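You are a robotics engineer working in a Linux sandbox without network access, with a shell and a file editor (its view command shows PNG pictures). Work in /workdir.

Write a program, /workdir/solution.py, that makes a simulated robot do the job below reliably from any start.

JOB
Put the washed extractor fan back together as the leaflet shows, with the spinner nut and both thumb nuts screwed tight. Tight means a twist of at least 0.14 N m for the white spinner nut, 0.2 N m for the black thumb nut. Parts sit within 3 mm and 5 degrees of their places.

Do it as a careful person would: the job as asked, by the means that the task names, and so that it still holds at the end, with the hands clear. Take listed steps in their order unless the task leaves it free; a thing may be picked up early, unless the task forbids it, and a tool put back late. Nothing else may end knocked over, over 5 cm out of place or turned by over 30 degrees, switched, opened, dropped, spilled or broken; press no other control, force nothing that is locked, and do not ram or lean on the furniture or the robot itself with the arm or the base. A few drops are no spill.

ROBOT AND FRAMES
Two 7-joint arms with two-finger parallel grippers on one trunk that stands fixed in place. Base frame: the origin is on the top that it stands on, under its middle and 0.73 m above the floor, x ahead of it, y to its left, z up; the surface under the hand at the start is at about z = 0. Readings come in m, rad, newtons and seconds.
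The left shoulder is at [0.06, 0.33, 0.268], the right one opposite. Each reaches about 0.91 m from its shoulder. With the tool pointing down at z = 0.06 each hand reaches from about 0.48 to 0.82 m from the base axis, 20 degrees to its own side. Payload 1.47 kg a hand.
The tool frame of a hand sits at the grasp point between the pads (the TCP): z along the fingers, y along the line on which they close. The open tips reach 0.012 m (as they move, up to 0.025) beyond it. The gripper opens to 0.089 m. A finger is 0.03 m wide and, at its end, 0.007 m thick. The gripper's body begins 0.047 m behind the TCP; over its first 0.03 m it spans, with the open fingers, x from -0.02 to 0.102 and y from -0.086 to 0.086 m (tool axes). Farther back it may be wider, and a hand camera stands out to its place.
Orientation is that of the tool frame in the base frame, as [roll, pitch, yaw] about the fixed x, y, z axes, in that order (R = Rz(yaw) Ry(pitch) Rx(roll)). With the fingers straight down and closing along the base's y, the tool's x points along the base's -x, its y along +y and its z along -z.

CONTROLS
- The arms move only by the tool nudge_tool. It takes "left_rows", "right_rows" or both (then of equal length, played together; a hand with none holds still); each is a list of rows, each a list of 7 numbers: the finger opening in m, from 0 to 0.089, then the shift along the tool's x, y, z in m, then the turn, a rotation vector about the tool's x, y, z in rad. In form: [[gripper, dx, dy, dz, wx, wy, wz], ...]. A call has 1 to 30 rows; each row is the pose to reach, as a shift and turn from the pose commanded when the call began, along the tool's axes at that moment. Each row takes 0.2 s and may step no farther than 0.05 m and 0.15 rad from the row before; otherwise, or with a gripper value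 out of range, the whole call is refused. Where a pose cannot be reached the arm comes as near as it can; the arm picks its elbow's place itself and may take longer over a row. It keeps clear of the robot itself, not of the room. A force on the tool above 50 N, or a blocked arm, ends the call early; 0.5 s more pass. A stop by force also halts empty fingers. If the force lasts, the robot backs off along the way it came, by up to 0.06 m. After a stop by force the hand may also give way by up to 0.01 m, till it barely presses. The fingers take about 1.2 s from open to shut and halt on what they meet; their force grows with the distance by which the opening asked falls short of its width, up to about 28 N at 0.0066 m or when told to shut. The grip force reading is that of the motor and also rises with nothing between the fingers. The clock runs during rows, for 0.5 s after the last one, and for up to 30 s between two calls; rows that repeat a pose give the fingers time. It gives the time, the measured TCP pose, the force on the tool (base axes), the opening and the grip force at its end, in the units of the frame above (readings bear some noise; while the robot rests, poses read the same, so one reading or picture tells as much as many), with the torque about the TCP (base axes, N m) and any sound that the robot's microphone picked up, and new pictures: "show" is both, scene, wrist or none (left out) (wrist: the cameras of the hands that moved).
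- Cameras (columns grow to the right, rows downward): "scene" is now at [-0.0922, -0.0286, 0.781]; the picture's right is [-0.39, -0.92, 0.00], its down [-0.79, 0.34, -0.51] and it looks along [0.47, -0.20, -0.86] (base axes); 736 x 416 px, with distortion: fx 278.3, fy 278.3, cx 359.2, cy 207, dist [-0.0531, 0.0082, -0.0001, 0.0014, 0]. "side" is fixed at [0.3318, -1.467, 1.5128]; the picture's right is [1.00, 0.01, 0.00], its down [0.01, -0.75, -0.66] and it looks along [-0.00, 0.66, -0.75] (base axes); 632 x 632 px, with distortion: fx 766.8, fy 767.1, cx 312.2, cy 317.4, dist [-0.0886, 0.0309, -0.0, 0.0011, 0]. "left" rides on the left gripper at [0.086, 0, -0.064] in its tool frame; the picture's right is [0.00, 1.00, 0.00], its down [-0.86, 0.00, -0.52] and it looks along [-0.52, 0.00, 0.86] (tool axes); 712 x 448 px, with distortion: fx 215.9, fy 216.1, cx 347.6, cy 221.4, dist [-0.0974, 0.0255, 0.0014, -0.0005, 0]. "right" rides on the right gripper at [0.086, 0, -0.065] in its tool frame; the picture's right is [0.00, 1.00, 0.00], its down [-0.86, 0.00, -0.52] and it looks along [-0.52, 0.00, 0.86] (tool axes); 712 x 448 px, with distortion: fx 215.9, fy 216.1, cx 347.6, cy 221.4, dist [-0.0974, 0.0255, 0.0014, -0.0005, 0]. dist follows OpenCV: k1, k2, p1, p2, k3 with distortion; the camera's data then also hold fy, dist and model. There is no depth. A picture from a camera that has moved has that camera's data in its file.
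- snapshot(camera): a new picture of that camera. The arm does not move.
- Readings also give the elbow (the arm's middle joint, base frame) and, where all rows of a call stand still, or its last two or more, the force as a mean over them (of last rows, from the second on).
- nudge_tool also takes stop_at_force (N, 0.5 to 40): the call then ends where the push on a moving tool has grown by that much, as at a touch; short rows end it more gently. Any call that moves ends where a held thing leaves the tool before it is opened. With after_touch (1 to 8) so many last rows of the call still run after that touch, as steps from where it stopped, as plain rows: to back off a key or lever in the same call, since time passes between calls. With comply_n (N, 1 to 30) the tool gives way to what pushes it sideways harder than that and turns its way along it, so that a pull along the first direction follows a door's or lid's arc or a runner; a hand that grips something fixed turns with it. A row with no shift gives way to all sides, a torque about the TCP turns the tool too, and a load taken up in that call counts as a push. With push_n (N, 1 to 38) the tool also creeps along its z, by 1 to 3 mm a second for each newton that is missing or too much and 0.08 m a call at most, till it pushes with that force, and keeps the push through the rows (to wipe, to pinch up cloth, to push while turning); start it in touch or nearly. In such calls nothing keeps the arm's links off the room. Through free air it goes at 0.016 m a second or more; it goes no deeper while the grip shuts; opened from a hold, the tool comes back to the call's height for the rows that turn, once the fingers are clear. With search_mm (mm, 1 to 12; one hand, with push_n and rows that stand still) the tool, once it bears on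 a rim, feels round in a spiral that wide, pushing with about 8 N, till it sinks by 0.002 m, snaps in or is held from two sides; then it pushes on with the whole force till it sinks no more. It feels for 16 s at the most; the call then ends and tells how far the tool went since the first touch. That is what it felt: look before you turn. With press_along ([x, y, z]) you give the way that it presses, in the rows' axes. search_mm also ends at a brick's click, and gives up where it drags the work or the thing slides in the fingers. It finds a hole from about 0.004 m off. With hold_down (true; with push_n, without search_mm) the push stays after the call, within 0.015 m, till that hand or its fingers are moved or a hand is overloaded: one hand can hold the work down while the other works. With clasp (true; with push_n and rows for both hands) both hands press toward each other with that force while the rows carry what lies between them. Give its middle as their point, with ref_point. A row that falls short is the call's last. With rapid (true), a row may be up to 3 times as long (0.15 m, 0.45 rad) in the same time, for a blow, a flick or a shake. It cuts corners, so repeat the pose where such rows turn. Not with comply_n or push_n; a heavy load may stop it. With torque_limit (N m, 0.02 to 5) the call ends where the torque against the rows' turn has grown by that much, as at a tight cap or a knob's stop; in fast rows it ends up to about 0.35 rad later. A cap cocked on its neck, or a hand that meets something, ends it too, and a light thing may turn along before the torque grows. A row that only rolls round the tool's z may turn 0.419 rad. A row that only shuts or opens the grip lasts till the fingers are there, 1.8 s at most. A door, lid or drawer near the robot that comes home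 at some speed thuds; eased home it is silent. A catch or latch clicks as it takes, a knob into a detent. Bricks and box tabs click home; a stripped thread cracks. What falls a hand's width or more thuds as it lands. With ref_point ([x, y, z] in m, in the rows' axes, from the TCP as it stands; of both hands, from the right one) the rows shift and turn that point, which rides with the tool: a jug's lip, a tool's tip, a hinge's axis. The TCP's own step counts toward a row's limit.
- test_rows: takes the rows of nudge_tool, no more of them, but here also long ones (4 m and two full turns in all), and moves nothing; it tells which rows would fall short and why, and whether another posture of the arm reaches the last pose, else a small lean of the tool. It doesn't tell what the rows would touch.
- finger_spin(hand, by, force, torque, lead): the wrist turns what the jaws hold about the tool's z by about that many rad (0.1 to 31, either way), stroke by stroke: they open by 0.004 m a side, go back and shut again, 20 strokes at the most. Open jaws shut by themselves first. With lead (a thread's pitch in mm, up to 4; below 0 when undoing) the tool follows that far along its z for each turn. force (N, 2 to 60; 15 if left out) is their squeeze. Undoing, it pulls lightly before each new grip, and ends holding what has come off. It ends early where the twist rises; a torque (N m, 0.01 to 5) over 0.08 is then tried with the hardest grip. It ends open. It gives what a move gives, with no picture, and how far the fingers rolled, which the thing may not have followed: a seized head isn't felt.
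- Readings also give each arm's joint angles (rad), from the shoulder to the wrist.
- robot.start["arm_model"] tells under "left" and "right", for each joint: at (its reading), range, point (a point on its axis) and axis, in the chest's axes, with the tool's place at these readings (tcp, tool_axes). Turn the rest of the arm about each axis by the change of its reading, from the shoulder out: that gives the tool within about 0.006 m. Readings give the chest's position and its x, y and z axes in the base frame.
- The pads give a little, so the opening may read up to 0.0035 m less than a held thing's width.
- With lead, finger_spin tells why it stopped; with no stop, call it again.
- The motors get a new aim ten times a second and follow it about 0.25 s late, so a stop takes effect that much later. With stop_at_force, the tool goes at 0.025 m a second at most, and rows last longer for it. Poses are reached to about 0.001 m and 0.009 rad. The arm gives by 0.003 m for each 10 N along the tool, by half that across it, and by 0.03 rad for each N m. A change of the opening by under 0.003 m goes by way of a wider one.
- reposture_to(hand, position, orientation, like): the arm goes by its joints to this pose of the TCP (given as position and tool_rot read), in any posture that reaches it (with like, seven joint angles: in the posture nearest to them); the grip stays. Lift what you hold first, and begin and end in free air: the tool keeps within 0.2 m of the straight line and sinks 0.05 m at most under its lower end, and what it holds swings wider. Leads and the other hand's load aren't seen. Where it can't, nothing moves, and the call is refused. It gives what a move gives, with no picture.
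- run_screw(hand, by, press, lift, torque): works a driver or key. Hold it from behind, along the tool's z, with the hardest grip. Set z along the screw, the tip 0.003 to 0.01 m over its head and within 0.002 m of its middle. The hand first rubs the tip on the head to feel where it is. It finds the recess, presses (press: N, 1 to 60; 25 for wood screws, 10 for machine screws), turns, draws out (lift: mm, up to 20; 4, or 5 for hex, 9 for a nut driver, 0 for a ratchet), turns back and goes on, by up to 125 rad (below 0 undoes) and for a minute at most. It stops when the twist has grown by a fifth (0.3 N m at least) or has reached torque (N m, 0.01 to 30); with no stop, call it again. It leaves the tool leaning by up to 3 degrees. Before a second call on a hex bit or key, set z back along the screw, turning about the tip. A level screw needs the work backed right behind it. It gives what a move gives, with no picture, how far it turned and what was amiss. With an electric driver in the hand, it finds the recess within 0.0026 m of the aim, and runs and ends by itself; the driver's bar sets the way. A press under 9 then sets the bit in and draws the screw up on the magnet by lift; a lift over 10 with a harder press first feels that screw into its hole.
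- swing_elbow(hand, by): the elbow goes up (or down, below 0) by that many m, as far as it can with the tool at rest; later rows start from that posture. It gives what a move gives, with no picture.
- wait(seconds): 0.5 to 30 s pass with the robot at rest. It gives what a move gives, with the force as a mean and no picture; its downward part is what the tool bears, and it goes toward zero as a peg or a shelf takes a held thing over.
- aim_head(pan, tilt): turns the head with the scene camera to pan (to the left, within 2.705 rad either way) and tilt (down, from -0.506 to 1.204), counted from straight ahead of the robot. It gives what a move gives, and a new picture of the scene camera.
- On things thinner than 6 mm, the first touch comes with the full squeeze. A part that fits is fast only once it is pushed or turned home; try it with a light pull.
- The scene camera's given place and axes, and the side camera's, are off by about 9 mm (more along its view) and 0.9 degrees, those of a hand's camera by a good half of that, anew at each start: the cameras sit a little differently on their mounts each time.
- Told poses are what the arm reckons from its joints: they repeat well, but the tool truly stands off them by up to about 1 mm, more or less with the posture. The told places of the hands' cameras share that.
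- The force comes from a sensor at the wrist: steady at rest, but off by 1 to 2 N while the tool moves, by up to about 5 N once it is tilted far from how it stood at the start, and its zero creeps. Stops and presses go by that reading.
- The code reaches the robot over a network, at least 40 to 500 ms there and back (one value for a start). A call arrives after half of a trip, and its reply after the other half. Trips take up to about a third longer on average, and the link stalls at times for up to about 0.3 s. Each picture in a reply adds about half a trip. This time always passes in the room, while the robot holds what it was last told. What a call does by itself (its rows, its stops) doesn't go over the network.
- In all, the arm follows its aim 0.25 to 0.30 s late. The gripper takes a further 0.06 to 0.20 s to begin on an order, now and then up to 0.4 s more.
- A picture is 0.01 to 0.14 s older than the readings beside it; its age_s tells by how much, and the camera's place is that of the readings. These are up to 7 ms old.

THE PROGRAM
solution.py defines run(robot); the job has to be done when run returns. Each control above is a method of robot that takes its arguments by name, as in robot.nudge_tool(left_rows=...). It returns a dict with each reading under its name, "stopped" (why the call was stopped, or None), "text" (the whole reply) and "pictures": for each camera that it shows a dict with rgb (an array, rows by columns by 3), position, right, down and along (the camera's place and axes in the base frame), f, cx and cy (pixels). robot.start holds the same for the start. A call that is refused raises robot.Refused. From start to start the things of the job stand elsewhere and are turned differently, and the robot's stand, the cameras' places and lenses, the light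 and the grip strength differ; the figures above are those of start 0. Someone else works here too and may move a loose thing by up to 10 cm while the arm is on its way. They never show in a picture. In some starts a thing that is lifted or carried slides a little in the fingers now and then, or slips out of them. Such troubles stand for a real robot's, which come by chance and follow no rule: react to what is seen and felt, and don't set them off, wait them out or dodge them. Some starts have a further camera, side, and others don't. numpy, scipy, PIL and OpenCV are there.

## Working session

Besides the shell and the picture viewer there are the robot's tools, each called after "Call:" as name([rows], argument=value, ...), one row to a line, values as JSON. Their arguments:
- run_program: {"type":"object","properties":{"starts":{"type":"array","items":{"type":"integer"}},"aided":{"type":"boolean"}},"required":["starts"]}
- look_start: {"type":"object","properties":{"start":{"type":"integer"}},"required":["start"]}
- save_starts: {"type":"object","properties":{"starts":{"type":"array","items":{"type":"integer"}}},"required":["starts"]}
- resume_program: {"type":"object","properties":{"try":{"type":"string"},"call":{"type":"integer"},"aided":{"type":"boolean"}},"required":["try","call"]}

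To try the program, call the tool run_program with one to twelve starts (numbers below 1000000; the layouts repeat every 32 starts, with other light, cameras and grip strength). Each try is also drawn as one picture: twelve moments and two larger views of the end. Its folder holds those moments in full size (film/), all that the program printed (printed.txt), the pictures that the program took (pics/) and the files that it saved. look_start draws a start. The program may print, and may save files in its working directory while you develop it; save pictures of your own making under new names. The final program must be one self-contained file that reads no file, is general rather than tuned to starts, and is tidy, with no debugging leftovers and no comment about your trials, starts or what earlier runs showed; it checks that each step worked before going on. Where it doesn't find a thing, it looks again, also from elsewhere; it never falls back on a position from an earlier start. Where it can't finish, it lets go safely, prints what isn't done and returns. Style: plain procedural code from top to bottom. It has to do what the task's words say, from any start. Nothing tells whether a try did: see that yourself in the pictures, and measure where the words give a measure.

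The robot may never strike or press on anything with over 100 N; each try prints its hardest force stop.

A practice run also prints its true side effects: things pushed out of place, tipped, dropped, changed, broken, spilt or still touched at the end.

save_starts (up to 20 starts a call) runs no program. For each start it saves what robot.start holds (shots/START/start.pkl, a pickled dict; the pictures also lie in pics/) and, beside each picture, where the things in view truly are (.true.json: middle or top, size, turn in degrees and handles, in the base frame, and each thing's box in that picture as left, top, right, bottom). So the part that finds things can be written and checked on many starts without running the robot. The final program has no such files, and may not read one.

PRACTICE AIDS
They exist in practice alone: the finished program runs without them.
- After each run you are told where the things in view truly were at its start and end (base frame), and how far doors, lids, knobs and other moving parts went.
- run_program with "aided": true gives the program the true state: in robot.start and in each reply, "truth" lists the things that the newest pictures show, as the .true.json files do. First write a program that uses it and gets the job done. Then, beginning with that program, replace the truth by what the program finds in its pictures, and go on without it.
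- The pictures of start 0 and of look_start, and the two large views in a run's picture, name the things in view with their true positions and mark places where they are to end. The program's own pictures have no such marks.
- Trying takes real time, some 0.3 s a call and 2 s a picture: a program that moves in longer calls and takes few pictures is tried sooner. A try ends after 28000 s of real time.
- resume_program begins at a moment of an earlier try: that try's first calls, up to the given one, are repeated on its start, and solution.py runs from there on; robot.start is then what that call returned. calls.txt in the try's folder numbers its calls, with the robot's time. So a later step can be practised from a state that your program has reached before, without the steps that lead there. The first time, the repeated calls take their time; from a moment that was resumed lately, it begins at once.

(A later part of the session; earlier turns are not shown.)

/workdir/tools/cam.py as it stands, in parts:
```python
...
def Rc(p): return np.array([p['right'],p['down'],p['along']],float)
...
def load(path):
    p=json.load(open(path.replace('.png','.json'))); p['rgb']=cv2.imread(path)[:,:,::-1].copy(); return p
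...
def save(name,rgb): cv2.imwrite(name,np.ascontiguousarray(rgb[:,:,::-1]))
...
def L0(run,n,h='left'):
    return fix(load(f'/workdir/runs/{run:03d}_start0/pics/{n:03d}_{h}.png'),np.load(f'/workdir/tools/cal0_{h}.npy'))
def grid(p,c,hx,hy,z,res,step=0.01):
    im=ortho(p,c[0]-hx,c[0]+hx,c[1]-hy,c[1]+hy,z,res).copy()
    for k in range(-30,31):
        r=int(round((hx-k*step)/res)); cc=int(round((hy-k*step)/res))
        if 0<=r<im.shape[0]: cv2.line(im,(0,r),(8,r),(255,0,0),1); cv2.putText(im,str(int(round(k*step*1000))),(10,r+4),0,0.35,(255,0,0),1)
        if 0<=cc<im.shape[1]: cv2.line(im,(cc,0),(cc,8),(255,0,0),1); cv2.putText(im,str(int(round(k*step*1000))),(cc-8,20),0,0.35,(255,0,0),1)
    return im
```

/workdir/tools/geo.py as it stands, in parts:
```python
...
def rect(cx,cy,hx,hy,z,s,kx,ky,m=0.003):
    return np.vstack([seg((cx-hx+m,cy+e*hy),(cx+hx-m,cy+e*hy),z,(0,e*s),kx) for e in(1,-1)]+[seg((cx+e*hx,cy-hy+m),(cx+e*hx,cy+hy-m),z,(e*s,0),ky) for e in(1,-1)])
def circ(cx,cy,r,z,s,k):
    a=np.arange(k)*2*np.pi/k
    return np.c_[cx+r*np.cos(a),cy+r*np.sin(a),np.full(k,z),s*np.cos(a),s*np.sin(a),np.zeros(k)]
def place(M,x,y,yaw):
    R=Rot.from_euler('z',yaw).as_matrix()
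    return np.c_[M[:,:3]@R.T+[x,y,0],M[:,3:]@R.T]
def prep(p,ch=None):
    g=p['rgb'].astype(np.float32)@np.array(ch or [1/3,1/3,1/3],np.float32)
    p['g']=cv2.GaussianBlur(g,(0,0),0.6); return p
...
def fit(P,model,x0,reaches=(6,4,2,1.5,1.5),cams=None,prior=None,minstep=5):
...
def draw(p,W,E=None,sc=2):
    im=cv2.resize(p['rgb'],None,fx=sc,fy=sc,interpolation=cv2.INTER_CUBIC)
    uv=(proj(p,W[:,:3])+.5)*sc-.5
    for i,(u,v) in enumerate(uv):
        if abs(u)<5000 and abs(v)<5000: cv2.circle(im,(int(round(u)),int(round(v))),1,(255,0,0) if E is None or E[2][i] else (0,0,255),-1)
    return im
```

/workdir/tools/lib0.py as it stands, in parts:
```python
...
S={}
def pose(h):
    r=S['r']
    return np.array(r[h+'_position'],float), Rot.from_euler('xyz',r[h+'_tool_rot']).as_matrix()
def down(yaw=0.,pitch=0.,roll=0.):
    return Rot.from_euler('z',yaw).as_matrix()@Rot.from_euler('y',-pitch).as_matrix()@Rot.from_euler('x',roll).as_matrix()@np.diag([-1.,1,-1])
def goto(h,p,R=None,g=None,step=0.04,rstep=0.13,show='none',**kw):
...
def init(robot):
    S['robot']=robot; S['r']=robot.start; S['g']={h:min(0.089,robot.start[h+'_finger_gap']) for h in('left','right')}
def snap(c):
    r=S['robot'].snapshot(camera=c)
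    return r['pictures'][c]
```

```bash
cd /workdir; cat > tools/m2.py <<'E'
from geo import *
np.set_printoptions(suppress=True,linewidth=200)
def show(n,x,r): print(n,np.round(x*1000,2),'n',len(r),'med',np.round(np.median(abs(r)),3))
FR=np.vstack([rect(0,0,.108,.108,.084,1,30,30),rect(0,0,.086,.086,.084,-1,30,30)])
for run,n,h in [(4,49,'left'),(4,51,'left'),(4,53,'left')]+[(5,n,'right') for n in (37,45,47,65,67,71,73,76,78)]:
    p=prep(L0(run,n,h))
    x,r,E=fit([p],lambda x:place(FR,*x[:3])+[0,0,x[3],0,0,0],[.3225,-.201,0,0],(4,2,1.5)); show(f'{h}{n} {np.round(p["position"],2)}',x,r)
BA=np.vstack([circ(e*.08,0,.0039,.017,-1,16) for e in(1,0,-1)]+[rect(0,0,.09,.017,.017,1,30,5)])
BB=np.vstack([BA,BA+[0,.056,0,0,0,0]])
for run,n,h in [(4,n,'left') for n in (31,33,36,38,40,42,44)]+[(5,n,'left') for n in (82,84,86)]:
    p=prep(L0(run,n,h))
    x,r,E=fit([p],lambda x:place(BB,*x[:3])+[0,0,x[3],0,0,0],[.3085,.2025,0,0],(3,2,1.5)); show(f'{h}{n} {np.round(p["position"],2)}',x,r)
ims=[grid(L0(4,n,'right'),c,0.06,0.05,z,0.00018) for n,c,z in ((60,(0.29,-.52),.023),(60,(0.29,-.52),.013),(65,(0.266,-.42),.03),(67,(0.376,-.384),.034),(70,(0.399,-.516),.019),(79,(0.156,-.462),.012))]
save('v/a.png',np.vstack([np.hstack(ims[:3]),np.hstack(ims[3:])]))
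E
python3 tools/m2.py
```

```text
left49 [ 0.29 -0.1   0.27] [ 323.43 -201.52   -2.31   -0.07] n 191 med 0.154
left51 [ 0.29 -0.2   0.27] [ 323.17 -201.51   -2.46   -0.17] n 197 med 0.101
left53 [ 0.21 -0.2   0.27] [ 323.21 -201.8    -2.49    0.15] n 128 med 0.145
right37 [ 0.51 -0.4   0.26] [ 321.94 -200.47   -5.33   -1.23] n 131 med 0.176
right45 [ 0.45 -0.56  0.22] [ 323.97 -203.63   -4.41    0.44] n 70 med 0.134
right47 [ 0.41 -0.66  0.15] [ 322.5 -201.     0.     0. ] n 0 med nan
right65 [ 0.32 -0.4   0.13] [ 321.59 -202.25   -9.34   -0.63] n 205 med 0.21
right67 [ 0.32 -0.37  0.16] [ 322.32 -202.11   -5.19   -0.16] n 111 med 0.206
right71 [ 0.32 -0.29  0.2 ] [ 322.75 -201.64   -5.74    0.05] n 118 med 0.117
right73 [ 0.27 -0.2   0.2 ] [ 323.02 -202.42   -5.78    0.14] n 97 med 0.169
right76 [ 0.19 -0.2   0.2 ] [ 322.53 -202.62   -5.46    0.06] n 88 med 0.162
right78 [ 0.16 -0.22  0.2 ] [ 322.6  -201.75   -8.59    1.19] n 124 med 0.244
left31 [0.27 0.23 0.2 ] [308.81 202.08  -0.66  -0.04] n 236 med 0.13
left33 [0.31 0.23 0.14] [308.9  202.45  -1.74   0.26] n 158 med 0.159
left36 [0.24 0.23 0.14] [308.93 202.41  -2.12   0.39] n 155 med 0.135
left38 [0.27 0.15 0.14] [308.83 202.22  -1.39   0.36] n 128 med 0.153
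left40 [0.24 0.14 0.14] [308.83 202.19  -1.77   0.25] n 150 med 0.136
left42 [0.3  0.14 0.14] [308.89 202.07  -1.16   0.25] n 161 med 0.125
left44 [0.27 0.05 0.2 ] [308.6  202.39  -3.13  -0.22] n 219 med 0.211
left82 [0.24 0.1  0.28] [308.75 201.64  -2.19  -0.22] n 236 med 0.235
left84 [0.27 0.17 0.28] [308.41 201.88  -0.31  -0.24] n 205 med 0.104
left86 [0.33 0.19 0.28] [308.01 202.32  -0.94  -0.52] n 205 med 0.086
numpy/_core/fromnumeric.py:3860: RuntimeWarning: Mean of empty slice.
  return _methods._mean(a, axis=axis, dtype=dtype,
numpy/_core/_methods.py:144: RuntimeWarning: invalid value encountered in scalar divide
  ret = ret.dtype.type(ret / rcount)
```

View /workdir/v/a.png

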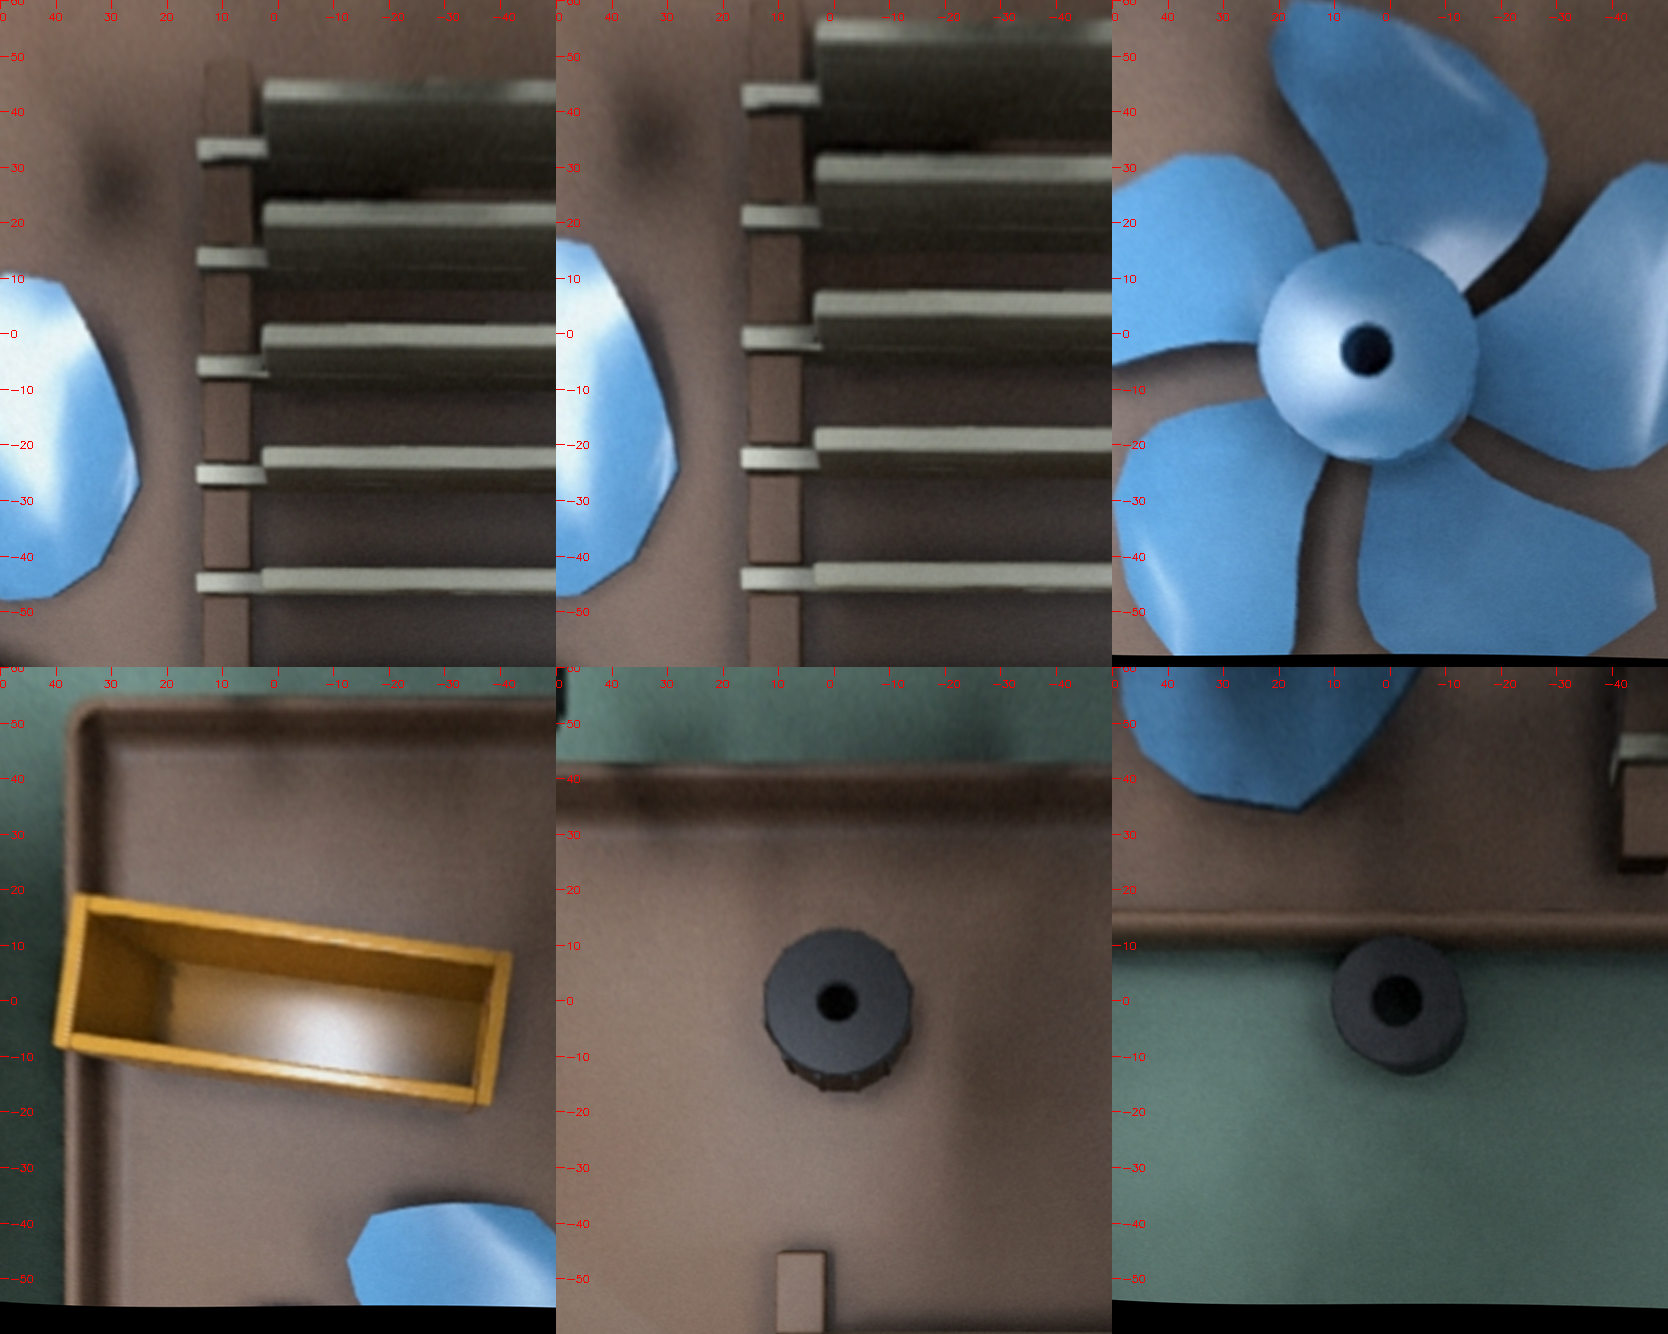

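```bash
cd /workdir
cat tools/lib0.py > solution.py; cat >> solution.py <<'E'
def rel(h,rows,**kw):
    S['r']=S['robot'].nudge_tool(**{h+'_rows':rows},**kw); return S['r']
def run(robot):
    np.set_printoptions(suppress=True)
    init(robot); h='right'
    goto(h,[0.32,-0.5,0.2],down(1.57)); goto(h,[0.32,-0.2,0.16],down(1.57))
    for ax,st in ((1,0.0003),(2,0.0003),(6,0.002)):
        p0,R0=pose(h); c=0; out=[]
        for s in [1]*6+[-1]*9+[1]*3:
            row=[0.089,0,0,0,0,0,0]; row[ax]=s*st; c+=s*st
            rel(h,[row]); p,R=pose(h)
            print(ax,round(c*1000,1),np.round(R0.T@(p-p0)*1000,1),np.round(Rot.from_matrix(R0.T@R).as_rotvec()*1000,0),S['r']['time_s'])
    # fingers
    goto(h,[0.36,-0.2,0.16],down(3.14))
    for g in (0.089,0.06,0.04,0.02,0.0):
        r=rel(h,[[g,0,0,0,0,0,0]],show='wrist'); print(g,r[h+'_finger_gap'],r[h+'_grip_force'],r['time_s'])
    S['g'][h]=0
    # touch table
    goto(h,[0.48,-0.35,0.16],down(3.14)); goto(h,[0.48,-0.35,0.045],down(3.14))
    r=rel(h,[[0,0,0,0.002*(i+1),0,0,0] for i in range(15)],stop_at_force=3); print(r['text'])
    r=robot.wait(seconds=1); print(r['text'])
    r=rel(h,[[0,0,0,0,0,0,0]]*3,push_n=5); print(r['text'])
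    r=rel(h,[[0,0,0,0,0,0,0]]*3); print(r['text'])
    r=rel(h,[[0,0,0,-0.01,0,0,0]]); print(r['text'])
    goto(h,[0.48,-0.35,0.15],down(1.57))
    robot.aim_head(pan=-0.5,tilt=0.85); snap('side')
E
```

```text
(no output)
```

Call:
run_program(starts=[0], aided=true)

```text
start 0: the program ran to its end; ended at 71 s after 72 calls; force stops 0; side effects: none; picture: runs/006_start0/film.png
truly, at the start (base frame, m): extractor fan frame middle [0.301, -0.201, 0.057], turned -90.0 degrees; black shaft collar middle [0.156, -0.462, 0.006], turned -16.0 degrees; blue propeller middle [0.266, -0.415, 0.017], turned -90.0 degrees; orange oil trap middle [0.376, -0.384, 0.019], turned 82.0 degrees; white front panel middle [0.308, 0.054, 0.015], turned -90.0 degrees; cream louvre slat middle [0.202, -0.59, 0.014], turned -90.0 degrees; cream louvre slat middle [0.224, -0.59, 0.014], turned -90.0 degrees; cream louvre slat middle [0.246, -0.59, 0.014], turned -90.0 degrees; cream louvre slat middle [0.268, -0.59, 0.014], turned -90.0 degrees; cream louvre slat middle [0.29, -0.59, 0.014], turned -90.0 degrees; cream louvre slat middle [0.312, -0.59, 0.014], turned -90.0 degrees; cream louvre slat middle [0.334, -0.59, 0.014], turned -90.0 degrees; silver clamp bar middle [0.308, 0.259, 0.02], turned -90.0 degrees; silver clamp bar middle [0.308, 0.203, 0.02], turned -90.0 degrees; white spinner nut middle [0.526, -0.532, 0.01], turned -6.0 degrees; black thumb nut middle [0.399, -0.516, 0.012], turned 44.0 degrees
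truly, at the end (base frame, m): extractor fan frame middle [0.301, -0.201, 0.057], turned -90.0 degrees; black shaft collar middle [0.156, -0.462, 0.006], turned -16.0 degrees; blue propeller middle [0.266, -0.415, 0.017], turned -90.0 degrees; orange oil trap middle [0.376, -0.384, 0.019], turned 82.0 degrees; white front panel middle [0.308, 0.054, 0.015], turned -90.0 degrees; cream louvre slat middle [0.202, -0.59, 0.014], turned -90.0 degrees; cream louvre slat middle [0.224, -0.59, 0.014], turned -90.0 degrees; cream louvre slat middle [0.246, -0.59, 0.014], turned -90.0 degrees; cream louvre slat middle [0.268, -0.59, 0.014], turned -90.0 degrees; cream louvre slat middle [0.29, -0.59, 0.014], turned -90.0 degrees; cream louvre slat middle [0.312, -0.59, 0.014], turned -90.0 degrees; cream louvre slat middle [0.334, -0.59, 0.014], turned -90.0 degrees; silver clamp bar middle [0.308, 0.259, 0.02], turned -90.0 degrees; silver clamp bar middle [0.308, 0.203, 0.02], turned -90.0 degrees; white spinner nut middle [0.526, -0.532, 0.01], turned -6.0 degrees; black thumb nut middle [0.399, -0.516, 0.012], turned 44.0 degrees
.0889
left_grip_force: 0.1
left_joint angles: [0.792, 0.091, 0.077, 1.627, -0.007, 1.424, -2.272]
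left_elbow: [0.112, 0.2708, 0.5549]
right_position: [0.4801, -0.35, 0.0244]
right_tool_rot: [3.135, -0.002, -0.003]
right_ft_force: [-3.7, 0.3, 7.4]
right_mean force: [-3.02, 0.28, 5.82]
right_moment: [0.0, 0.04, 0.0]
right_finger_gap: 0.0
right_grip_force: 22.9
right_joint angles: [-0.297, 0.243, 0.239, 2.433, -0.138, 0.475, 0.061]
right_elbow: [0.1781, -0.353, 0.5398]
right joints allow a turn about the tool's z of: [3.84, -3.84]
chest position: [-0.0001, 0.0, 0.2681]
chest axes: [[1.0, 0.0, 0.0001], [0.0, 1.0, -0.0001], [-0.0001, 0.0001, 1.0]]
head pan, tilt: [-0.4, 1.04]
time_s: 65.6
left_position: [0.3875, -0.0543, 0.3349]
left_tool_rot: [3.141, 0.0, 3.142]
left_ft_force: [0.0, -0.2, 0.3]
left_mean force: [0.01, -0.19, 0.36]
left_moment: [0.02, 0.01, -0.01]
left_finger_gap: 0.0889
left_grip_force: 0.0
left_joint angles: [0.792, 0.091, 0.077, 1.627, -0.007, 1.424, -2.272]
left_elbow: [0.112, 0.2708, 0.5549]
right_position: [0.4801, -0.35, 0.0244]
right_tool_rot: [3.135, -0.002, -0.003]
right_ft_force: [-3.8, 0.2, 7.3]
right_mean force: [-3.72, 0.31, 7.34]
right_moment: [0.01, 0.03, 0.0]
right_finger_gap: 0.0
right_grip_force: 23.0
right_joint angles: [-0.297, 0.243, 0.239, 2.433, -0.138, 0.475, 0.061]
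right_elbow: [0.1781, -0.353, 0.5398]
right joints allow a turn about the tool's z of: [3.84, -3.84]
chest position: [-0.0001, 0.0, 0.2681]
chest axes: [[1.0, 0.0, 0.0001], [0.0, 1.0, -0.0001], [-0.0001, 0.0001, 1.0]]
head pan, tilt: [-0.4, 1.04]
time_s: 66.4
left_position: [0.3876, -0.0543, 0.3349]
left_tool_rot: [3.141, 0.0, 3.142]
left_ft_force: [0.0, -0.1, 0.3]
left_moment: [0.0, 0.01, -0.01]
left_finger_gap: 0.0889
left_grip_force: 0.0
left_joint angles: [0.792, 0.091, 0.077, 1.627, -0.007, 1.424, -2.272]
left_elbow: [0.1129, 0.2708, 0.555]
right_position: [0.4795, -0.3498, 0.0312]
right_tool_rot: [3.135, -0.002, -0.003]
right_ft_force: [0.0, 0.3, -0.1]
right_moment: [-0.05, -0.01, 0.01]
right_finger_gap: 0.0
right_grip_force: 22.8
right_joint angles: [-0.3, 0.222, 0.244, 2.433, -0.126, 0.496, 0.051]
right_elbow: [0.1731, -0.3521, 0.5429]
right joints allow a turn about the tool's z of: [3.142, -3.84]
chest position: [-0.0001, 0.0, 0.2681]
chest axes: [[1.0, 0.0, 0.0], [0.0, 1.0, 0.0], [0.0, 0.0, 1.0]]
head pan, tilt: [-0.4, 1.04]
goto right [ 0.48 -0.35  0.15] err mm [ 0.1 -0.8  0.8] rot [ 0.004  -0.0016 -0.0044] F [-0.3, 0.2, -0.5] gap 0.0 None t 69.6
```

```bash
cd /workdir; sed -n 3,64p runs/006_start0/printed.txt | cut -c1-150; grep -n -v -E "^(left|chest|head|right_elbow|right joints|right_joint|right_grip|right_finger|right_tool|right_moment)" runs/006_start0/printed.txt | sed -n 65,80p | cut -c1-400; ls runs/006_start0/pics/*.png
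```

```text
1 0.3 [ 0.4 -0.3  0.1] [ 0. -5. -2.] 6.2
1 0.6 [ 0.4 -0.3  0.1] [ 2. -5. -2.] 6.9
1 0.9 [ 1.9 -0.9  0.2] [ 2. -5. -2.] 7.7
1 1.2 [ 1.8 -0.8  0.2] [ 0. -5. -2.] 8.5
1 1.5 [ 1.8 -0.9  0.2] [ 2. -5. -2.] 9.2
1 1.8 [ 2.6 -0.6  0.2] [ 0. -5. -2.] 10.0
1 1.5 [ 1.7 -0.8  0.2] [ 2. -5. -2.] 10.8
1 1.2 [ 1.7 -0.8  0.2] [ 0. -5. -2.] 11.5
1 0.9 [ 1.7 -0.8  0.2] [ 2. -5. -2.] 12.3
1 0.6 [ 1.7 -0.8  0.2] [ 2. -5. -2.] 13.1
1 0.3 [ 0.3 -0.2  0.2] [ 2. -5. -2.] 13.8
1 0.0 [ 0.4 -0.3  0.1] [ 2. -5. -2.] 14.6
1 -0.3 [ 0.4 -0.3  0.2] [ 2. -5. -2.] 15.4
1 -0.6 [ 0.4 -0.3  0.2] [ 2. -5. -2.] 16.1
1 -0.9 [-0.5 -0.7  0.3] [ 2. -5. -2.] 16.9
1 -0.6 [-0.5 -0.6  0.3] [ 0. -5. -2.] 17.7
1 -0.3 [-0.5 -0.7  0.3] [ 2. -5. -2.] 18.4
1 0.0 [ 0.3 -0.3  0.6] [ 2. -5. -2.] 19.2
2 0.3 [-0.  -0.1 -0.1] [0. 0. 0.] 20.0
2 0.6 [-0.  -0.1 -0.1] [0. 0. 0.] 20.8
2 0.9 [-0.  -0.1 -0.1] [0. 0. 0.] 21.5
2 1.2 [-0.3  0.9 -0.3] [0. 0. 0.] 22.3
2 1.5 [-0.3  0.9 -0.3] [0. 0. 0.] 23.1
2 1.8 [-0.3  0.9 -0.3] [0. 0. 0.] 23.8
2 1.5 [-0.3  0.9 -0.3] [0. 0. 0.] 24.6
2 1.2 [-0.3  0.9 -0.3] [0. 0. 0.] 25.4
2 0.9 [-0.3  0.9 -0.3] [0. 0. 0.] 26.1
2 0.6 [ 0.2 -0.1 -1.1] [-2.  0.  0.] 26.9
2 0.3 [ 0.1 -0.1 -1.1] [-2.  0.  0.] 27.7
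2 0.0 [ 0.1 -0.  -1.1] [-2.  0.  0.] 28.4
2 -0.3 [ 0.1 -0.  -1.1] [-2.  0.  0.] 29.2
2 -0.6 [ 0.5 -0.9 -1.2] [0. 0. 0.] 30.0
2 -0.9 [ 0.5 -0.8 -1.2] [0. 0. 0.] 30.7
2 -0.6 [ 0.5 -0.8 -1.2] [0. 0. 0.] 31.5
2 -0.3 [ 0.5 -0.8 -1.2] [0. 0. 0.] 32.3
2 0.0 [ 0.1  0.1 -1.1] [0. 0. 0.] 33.0
6 2.0 [0. 0. 0.] [0. 0. 0.] 33.8
6 4.0 [0. 0. 0.] [0. 0. 0.] 34.6
6 6.0 [0. 0. 0.] [0. 0. 0.] 35.4
6 8.0 [0.  0.  0.1] [0. 0. 9.] 36.1
6 10.0 [0.  0.  0.1] [0. 0. 9.] 36.9
6 12.0 [0.  0.  0.1] [0. 0. 9.] 37.7
6 10.0 [0.  0.  0.1] [0. 0. 9.] 38.5
6 8.0 [0.  0.  0.1] [0. 0. 9.] 39.3
6 6.0 [0.  0.  0.1] [0. 0. 9.] 40.0
6 4.0 [0.  0.  0.1] [0. 0. 9.] 40.8
6 2.0 [0.  0.  0.1] [0. 0. 0.] 41.6
6 0.0 [0.  0.  0.1] [-2.  0.  0.] 42.3
6 -2.0 [0.  0.  0.1] [0. 0. 0.] 43.1
6 -4.0 [0.  0.  0.1] [0. 0. 0.] 43.9
6 -6.0 [0.  0.  0.1] [0. 0. 0.] 44.6
6 -4.0 [0.  0.  0.1] [0. 0. 0.] 45.4
6 -2.0 [0.  0.  0.1] [0. 0. 0.] 46.2
6 0.0 [0.  0.  0.1] [0. 0. 0.] 47.0
goto right [ 0.36 -0.2   0.16] err mm [ 0.4  0.5 -0.6] rot [-0.0036  0.005   0.0006] F [-0.1, 0.1, 0.0] gap 0.0889 None t 50.1
0.089 0.0889 0.2 50.9
0.06 0.06 0.0 52.3
0.04 0.0399 0.0 53.5
0.02 0.0201 0.1 54.7
0.0 0.0 22.8 55.9
goto right [ 0.48 -0.35  0.16] err mm [ 0.9 -0.5  0. ] rot [0.0056 0.     0.0076] F [-0.5, 0.1, -0.3] gap 0.0 None t 57.5
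goto right [ 0.48  -0.35   0.045] err mm [0.3 0.4 0.4] rot [-0.0056  0.     -0.0014] F [-0.5, 0.4, -0.1] gap 0.0 None t 58.7
65:time_s: 61.7
74:right_position: [0.4798, -0.35, 0.0244]
76:right_ft_force: [-0.5, 0.1, 0.4]
86:stopped in row 12 (right hand): the force on the tool changed by as much as was asked; the commanded pose now lies on the row's line, as far along as the tool got
87:time_s: 63.3
97:right_position: [0.4799, -0.35, 0.0244]
99:right_ft_force: [-0.3, 0.0, 0.0]
100:right_mean force: [-0.33, 0.03, 0.11]
109:time_s: 64.5
119:right_position: [0.4801, -0.35, 0.0244]
121:right_ft_force: [-3.7, 0.3, 7.4]
122:right_mean force: [-3.02, 0.28, 5.82]
132:time_s: 65.6
142:right_position: [0.4801, -0.35, 0.0244]
144:right_ft_force: [-3.8, 0.2, 7.3]
145:right_mean force: [-3.72, 0.31, 7.34]
runs/006_start0/pics/000_left.png
runs/006_start0/pics/000_right.png
runs/006_start0/pics/000_scene.png
runs/006_start0/pics/000_side.png
runs/006_start0/pics/067_right.png
runs/006_start0/pics/068_right.png
runs/006_start0/pics/069_right.png
runs/006_start0/pics/070_right.png
runs/006_start0/pics/071_right.png
runs/006_start0/pics/083_scene.png
runs/006_start0/pics/084_side.png
```

```bash
cd /workdir
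python3 -c "
import sys; sys.path.insert(0,'tools')
from geo import *
ims=[]
for n,g in ((67,.089),(69,.04),(71,0)):
    p0=load(f'runs/006_start0/pics/{n:03d}_right.png'); p=L0(6,n,'right')
    Rt=Rc(p0).T@np.array([[0,1,0],[-.857,0,-.515],[-.515,0,.857]]); T=np.array(p0['position'])-Rt@[.086,0,-.065]
    tip=0.012+np.sqrt(.055**2-(.035465-(.089-g)/2)**2)-.04204
    pts=np.array([[x,s*(g/2+dy),z] for s in(1,-1) for x in(-.015,.015) for dy in(0,.007) for z in np.linspace(tip,tip-.05,6)])
    W=np.c_[pts@Rt.T+T,pts*0]
    ims.append(draw(p,W,sc=2)[400:896,200:1250])
s=cv2.resize(load('runs/006_start0/pics/083_scene.png')['rgb'][100:265,230:580],None,fx=3,fy=3,interpolation=cv2.INTER_CUBIC)
ims.append(cv2.resize(s,(1050,496)))
save('v/a.png',np.vstack([np.hstack(ims[:2]),np.hstack(ims[2:])]))
"
```

```text
(no output)
```

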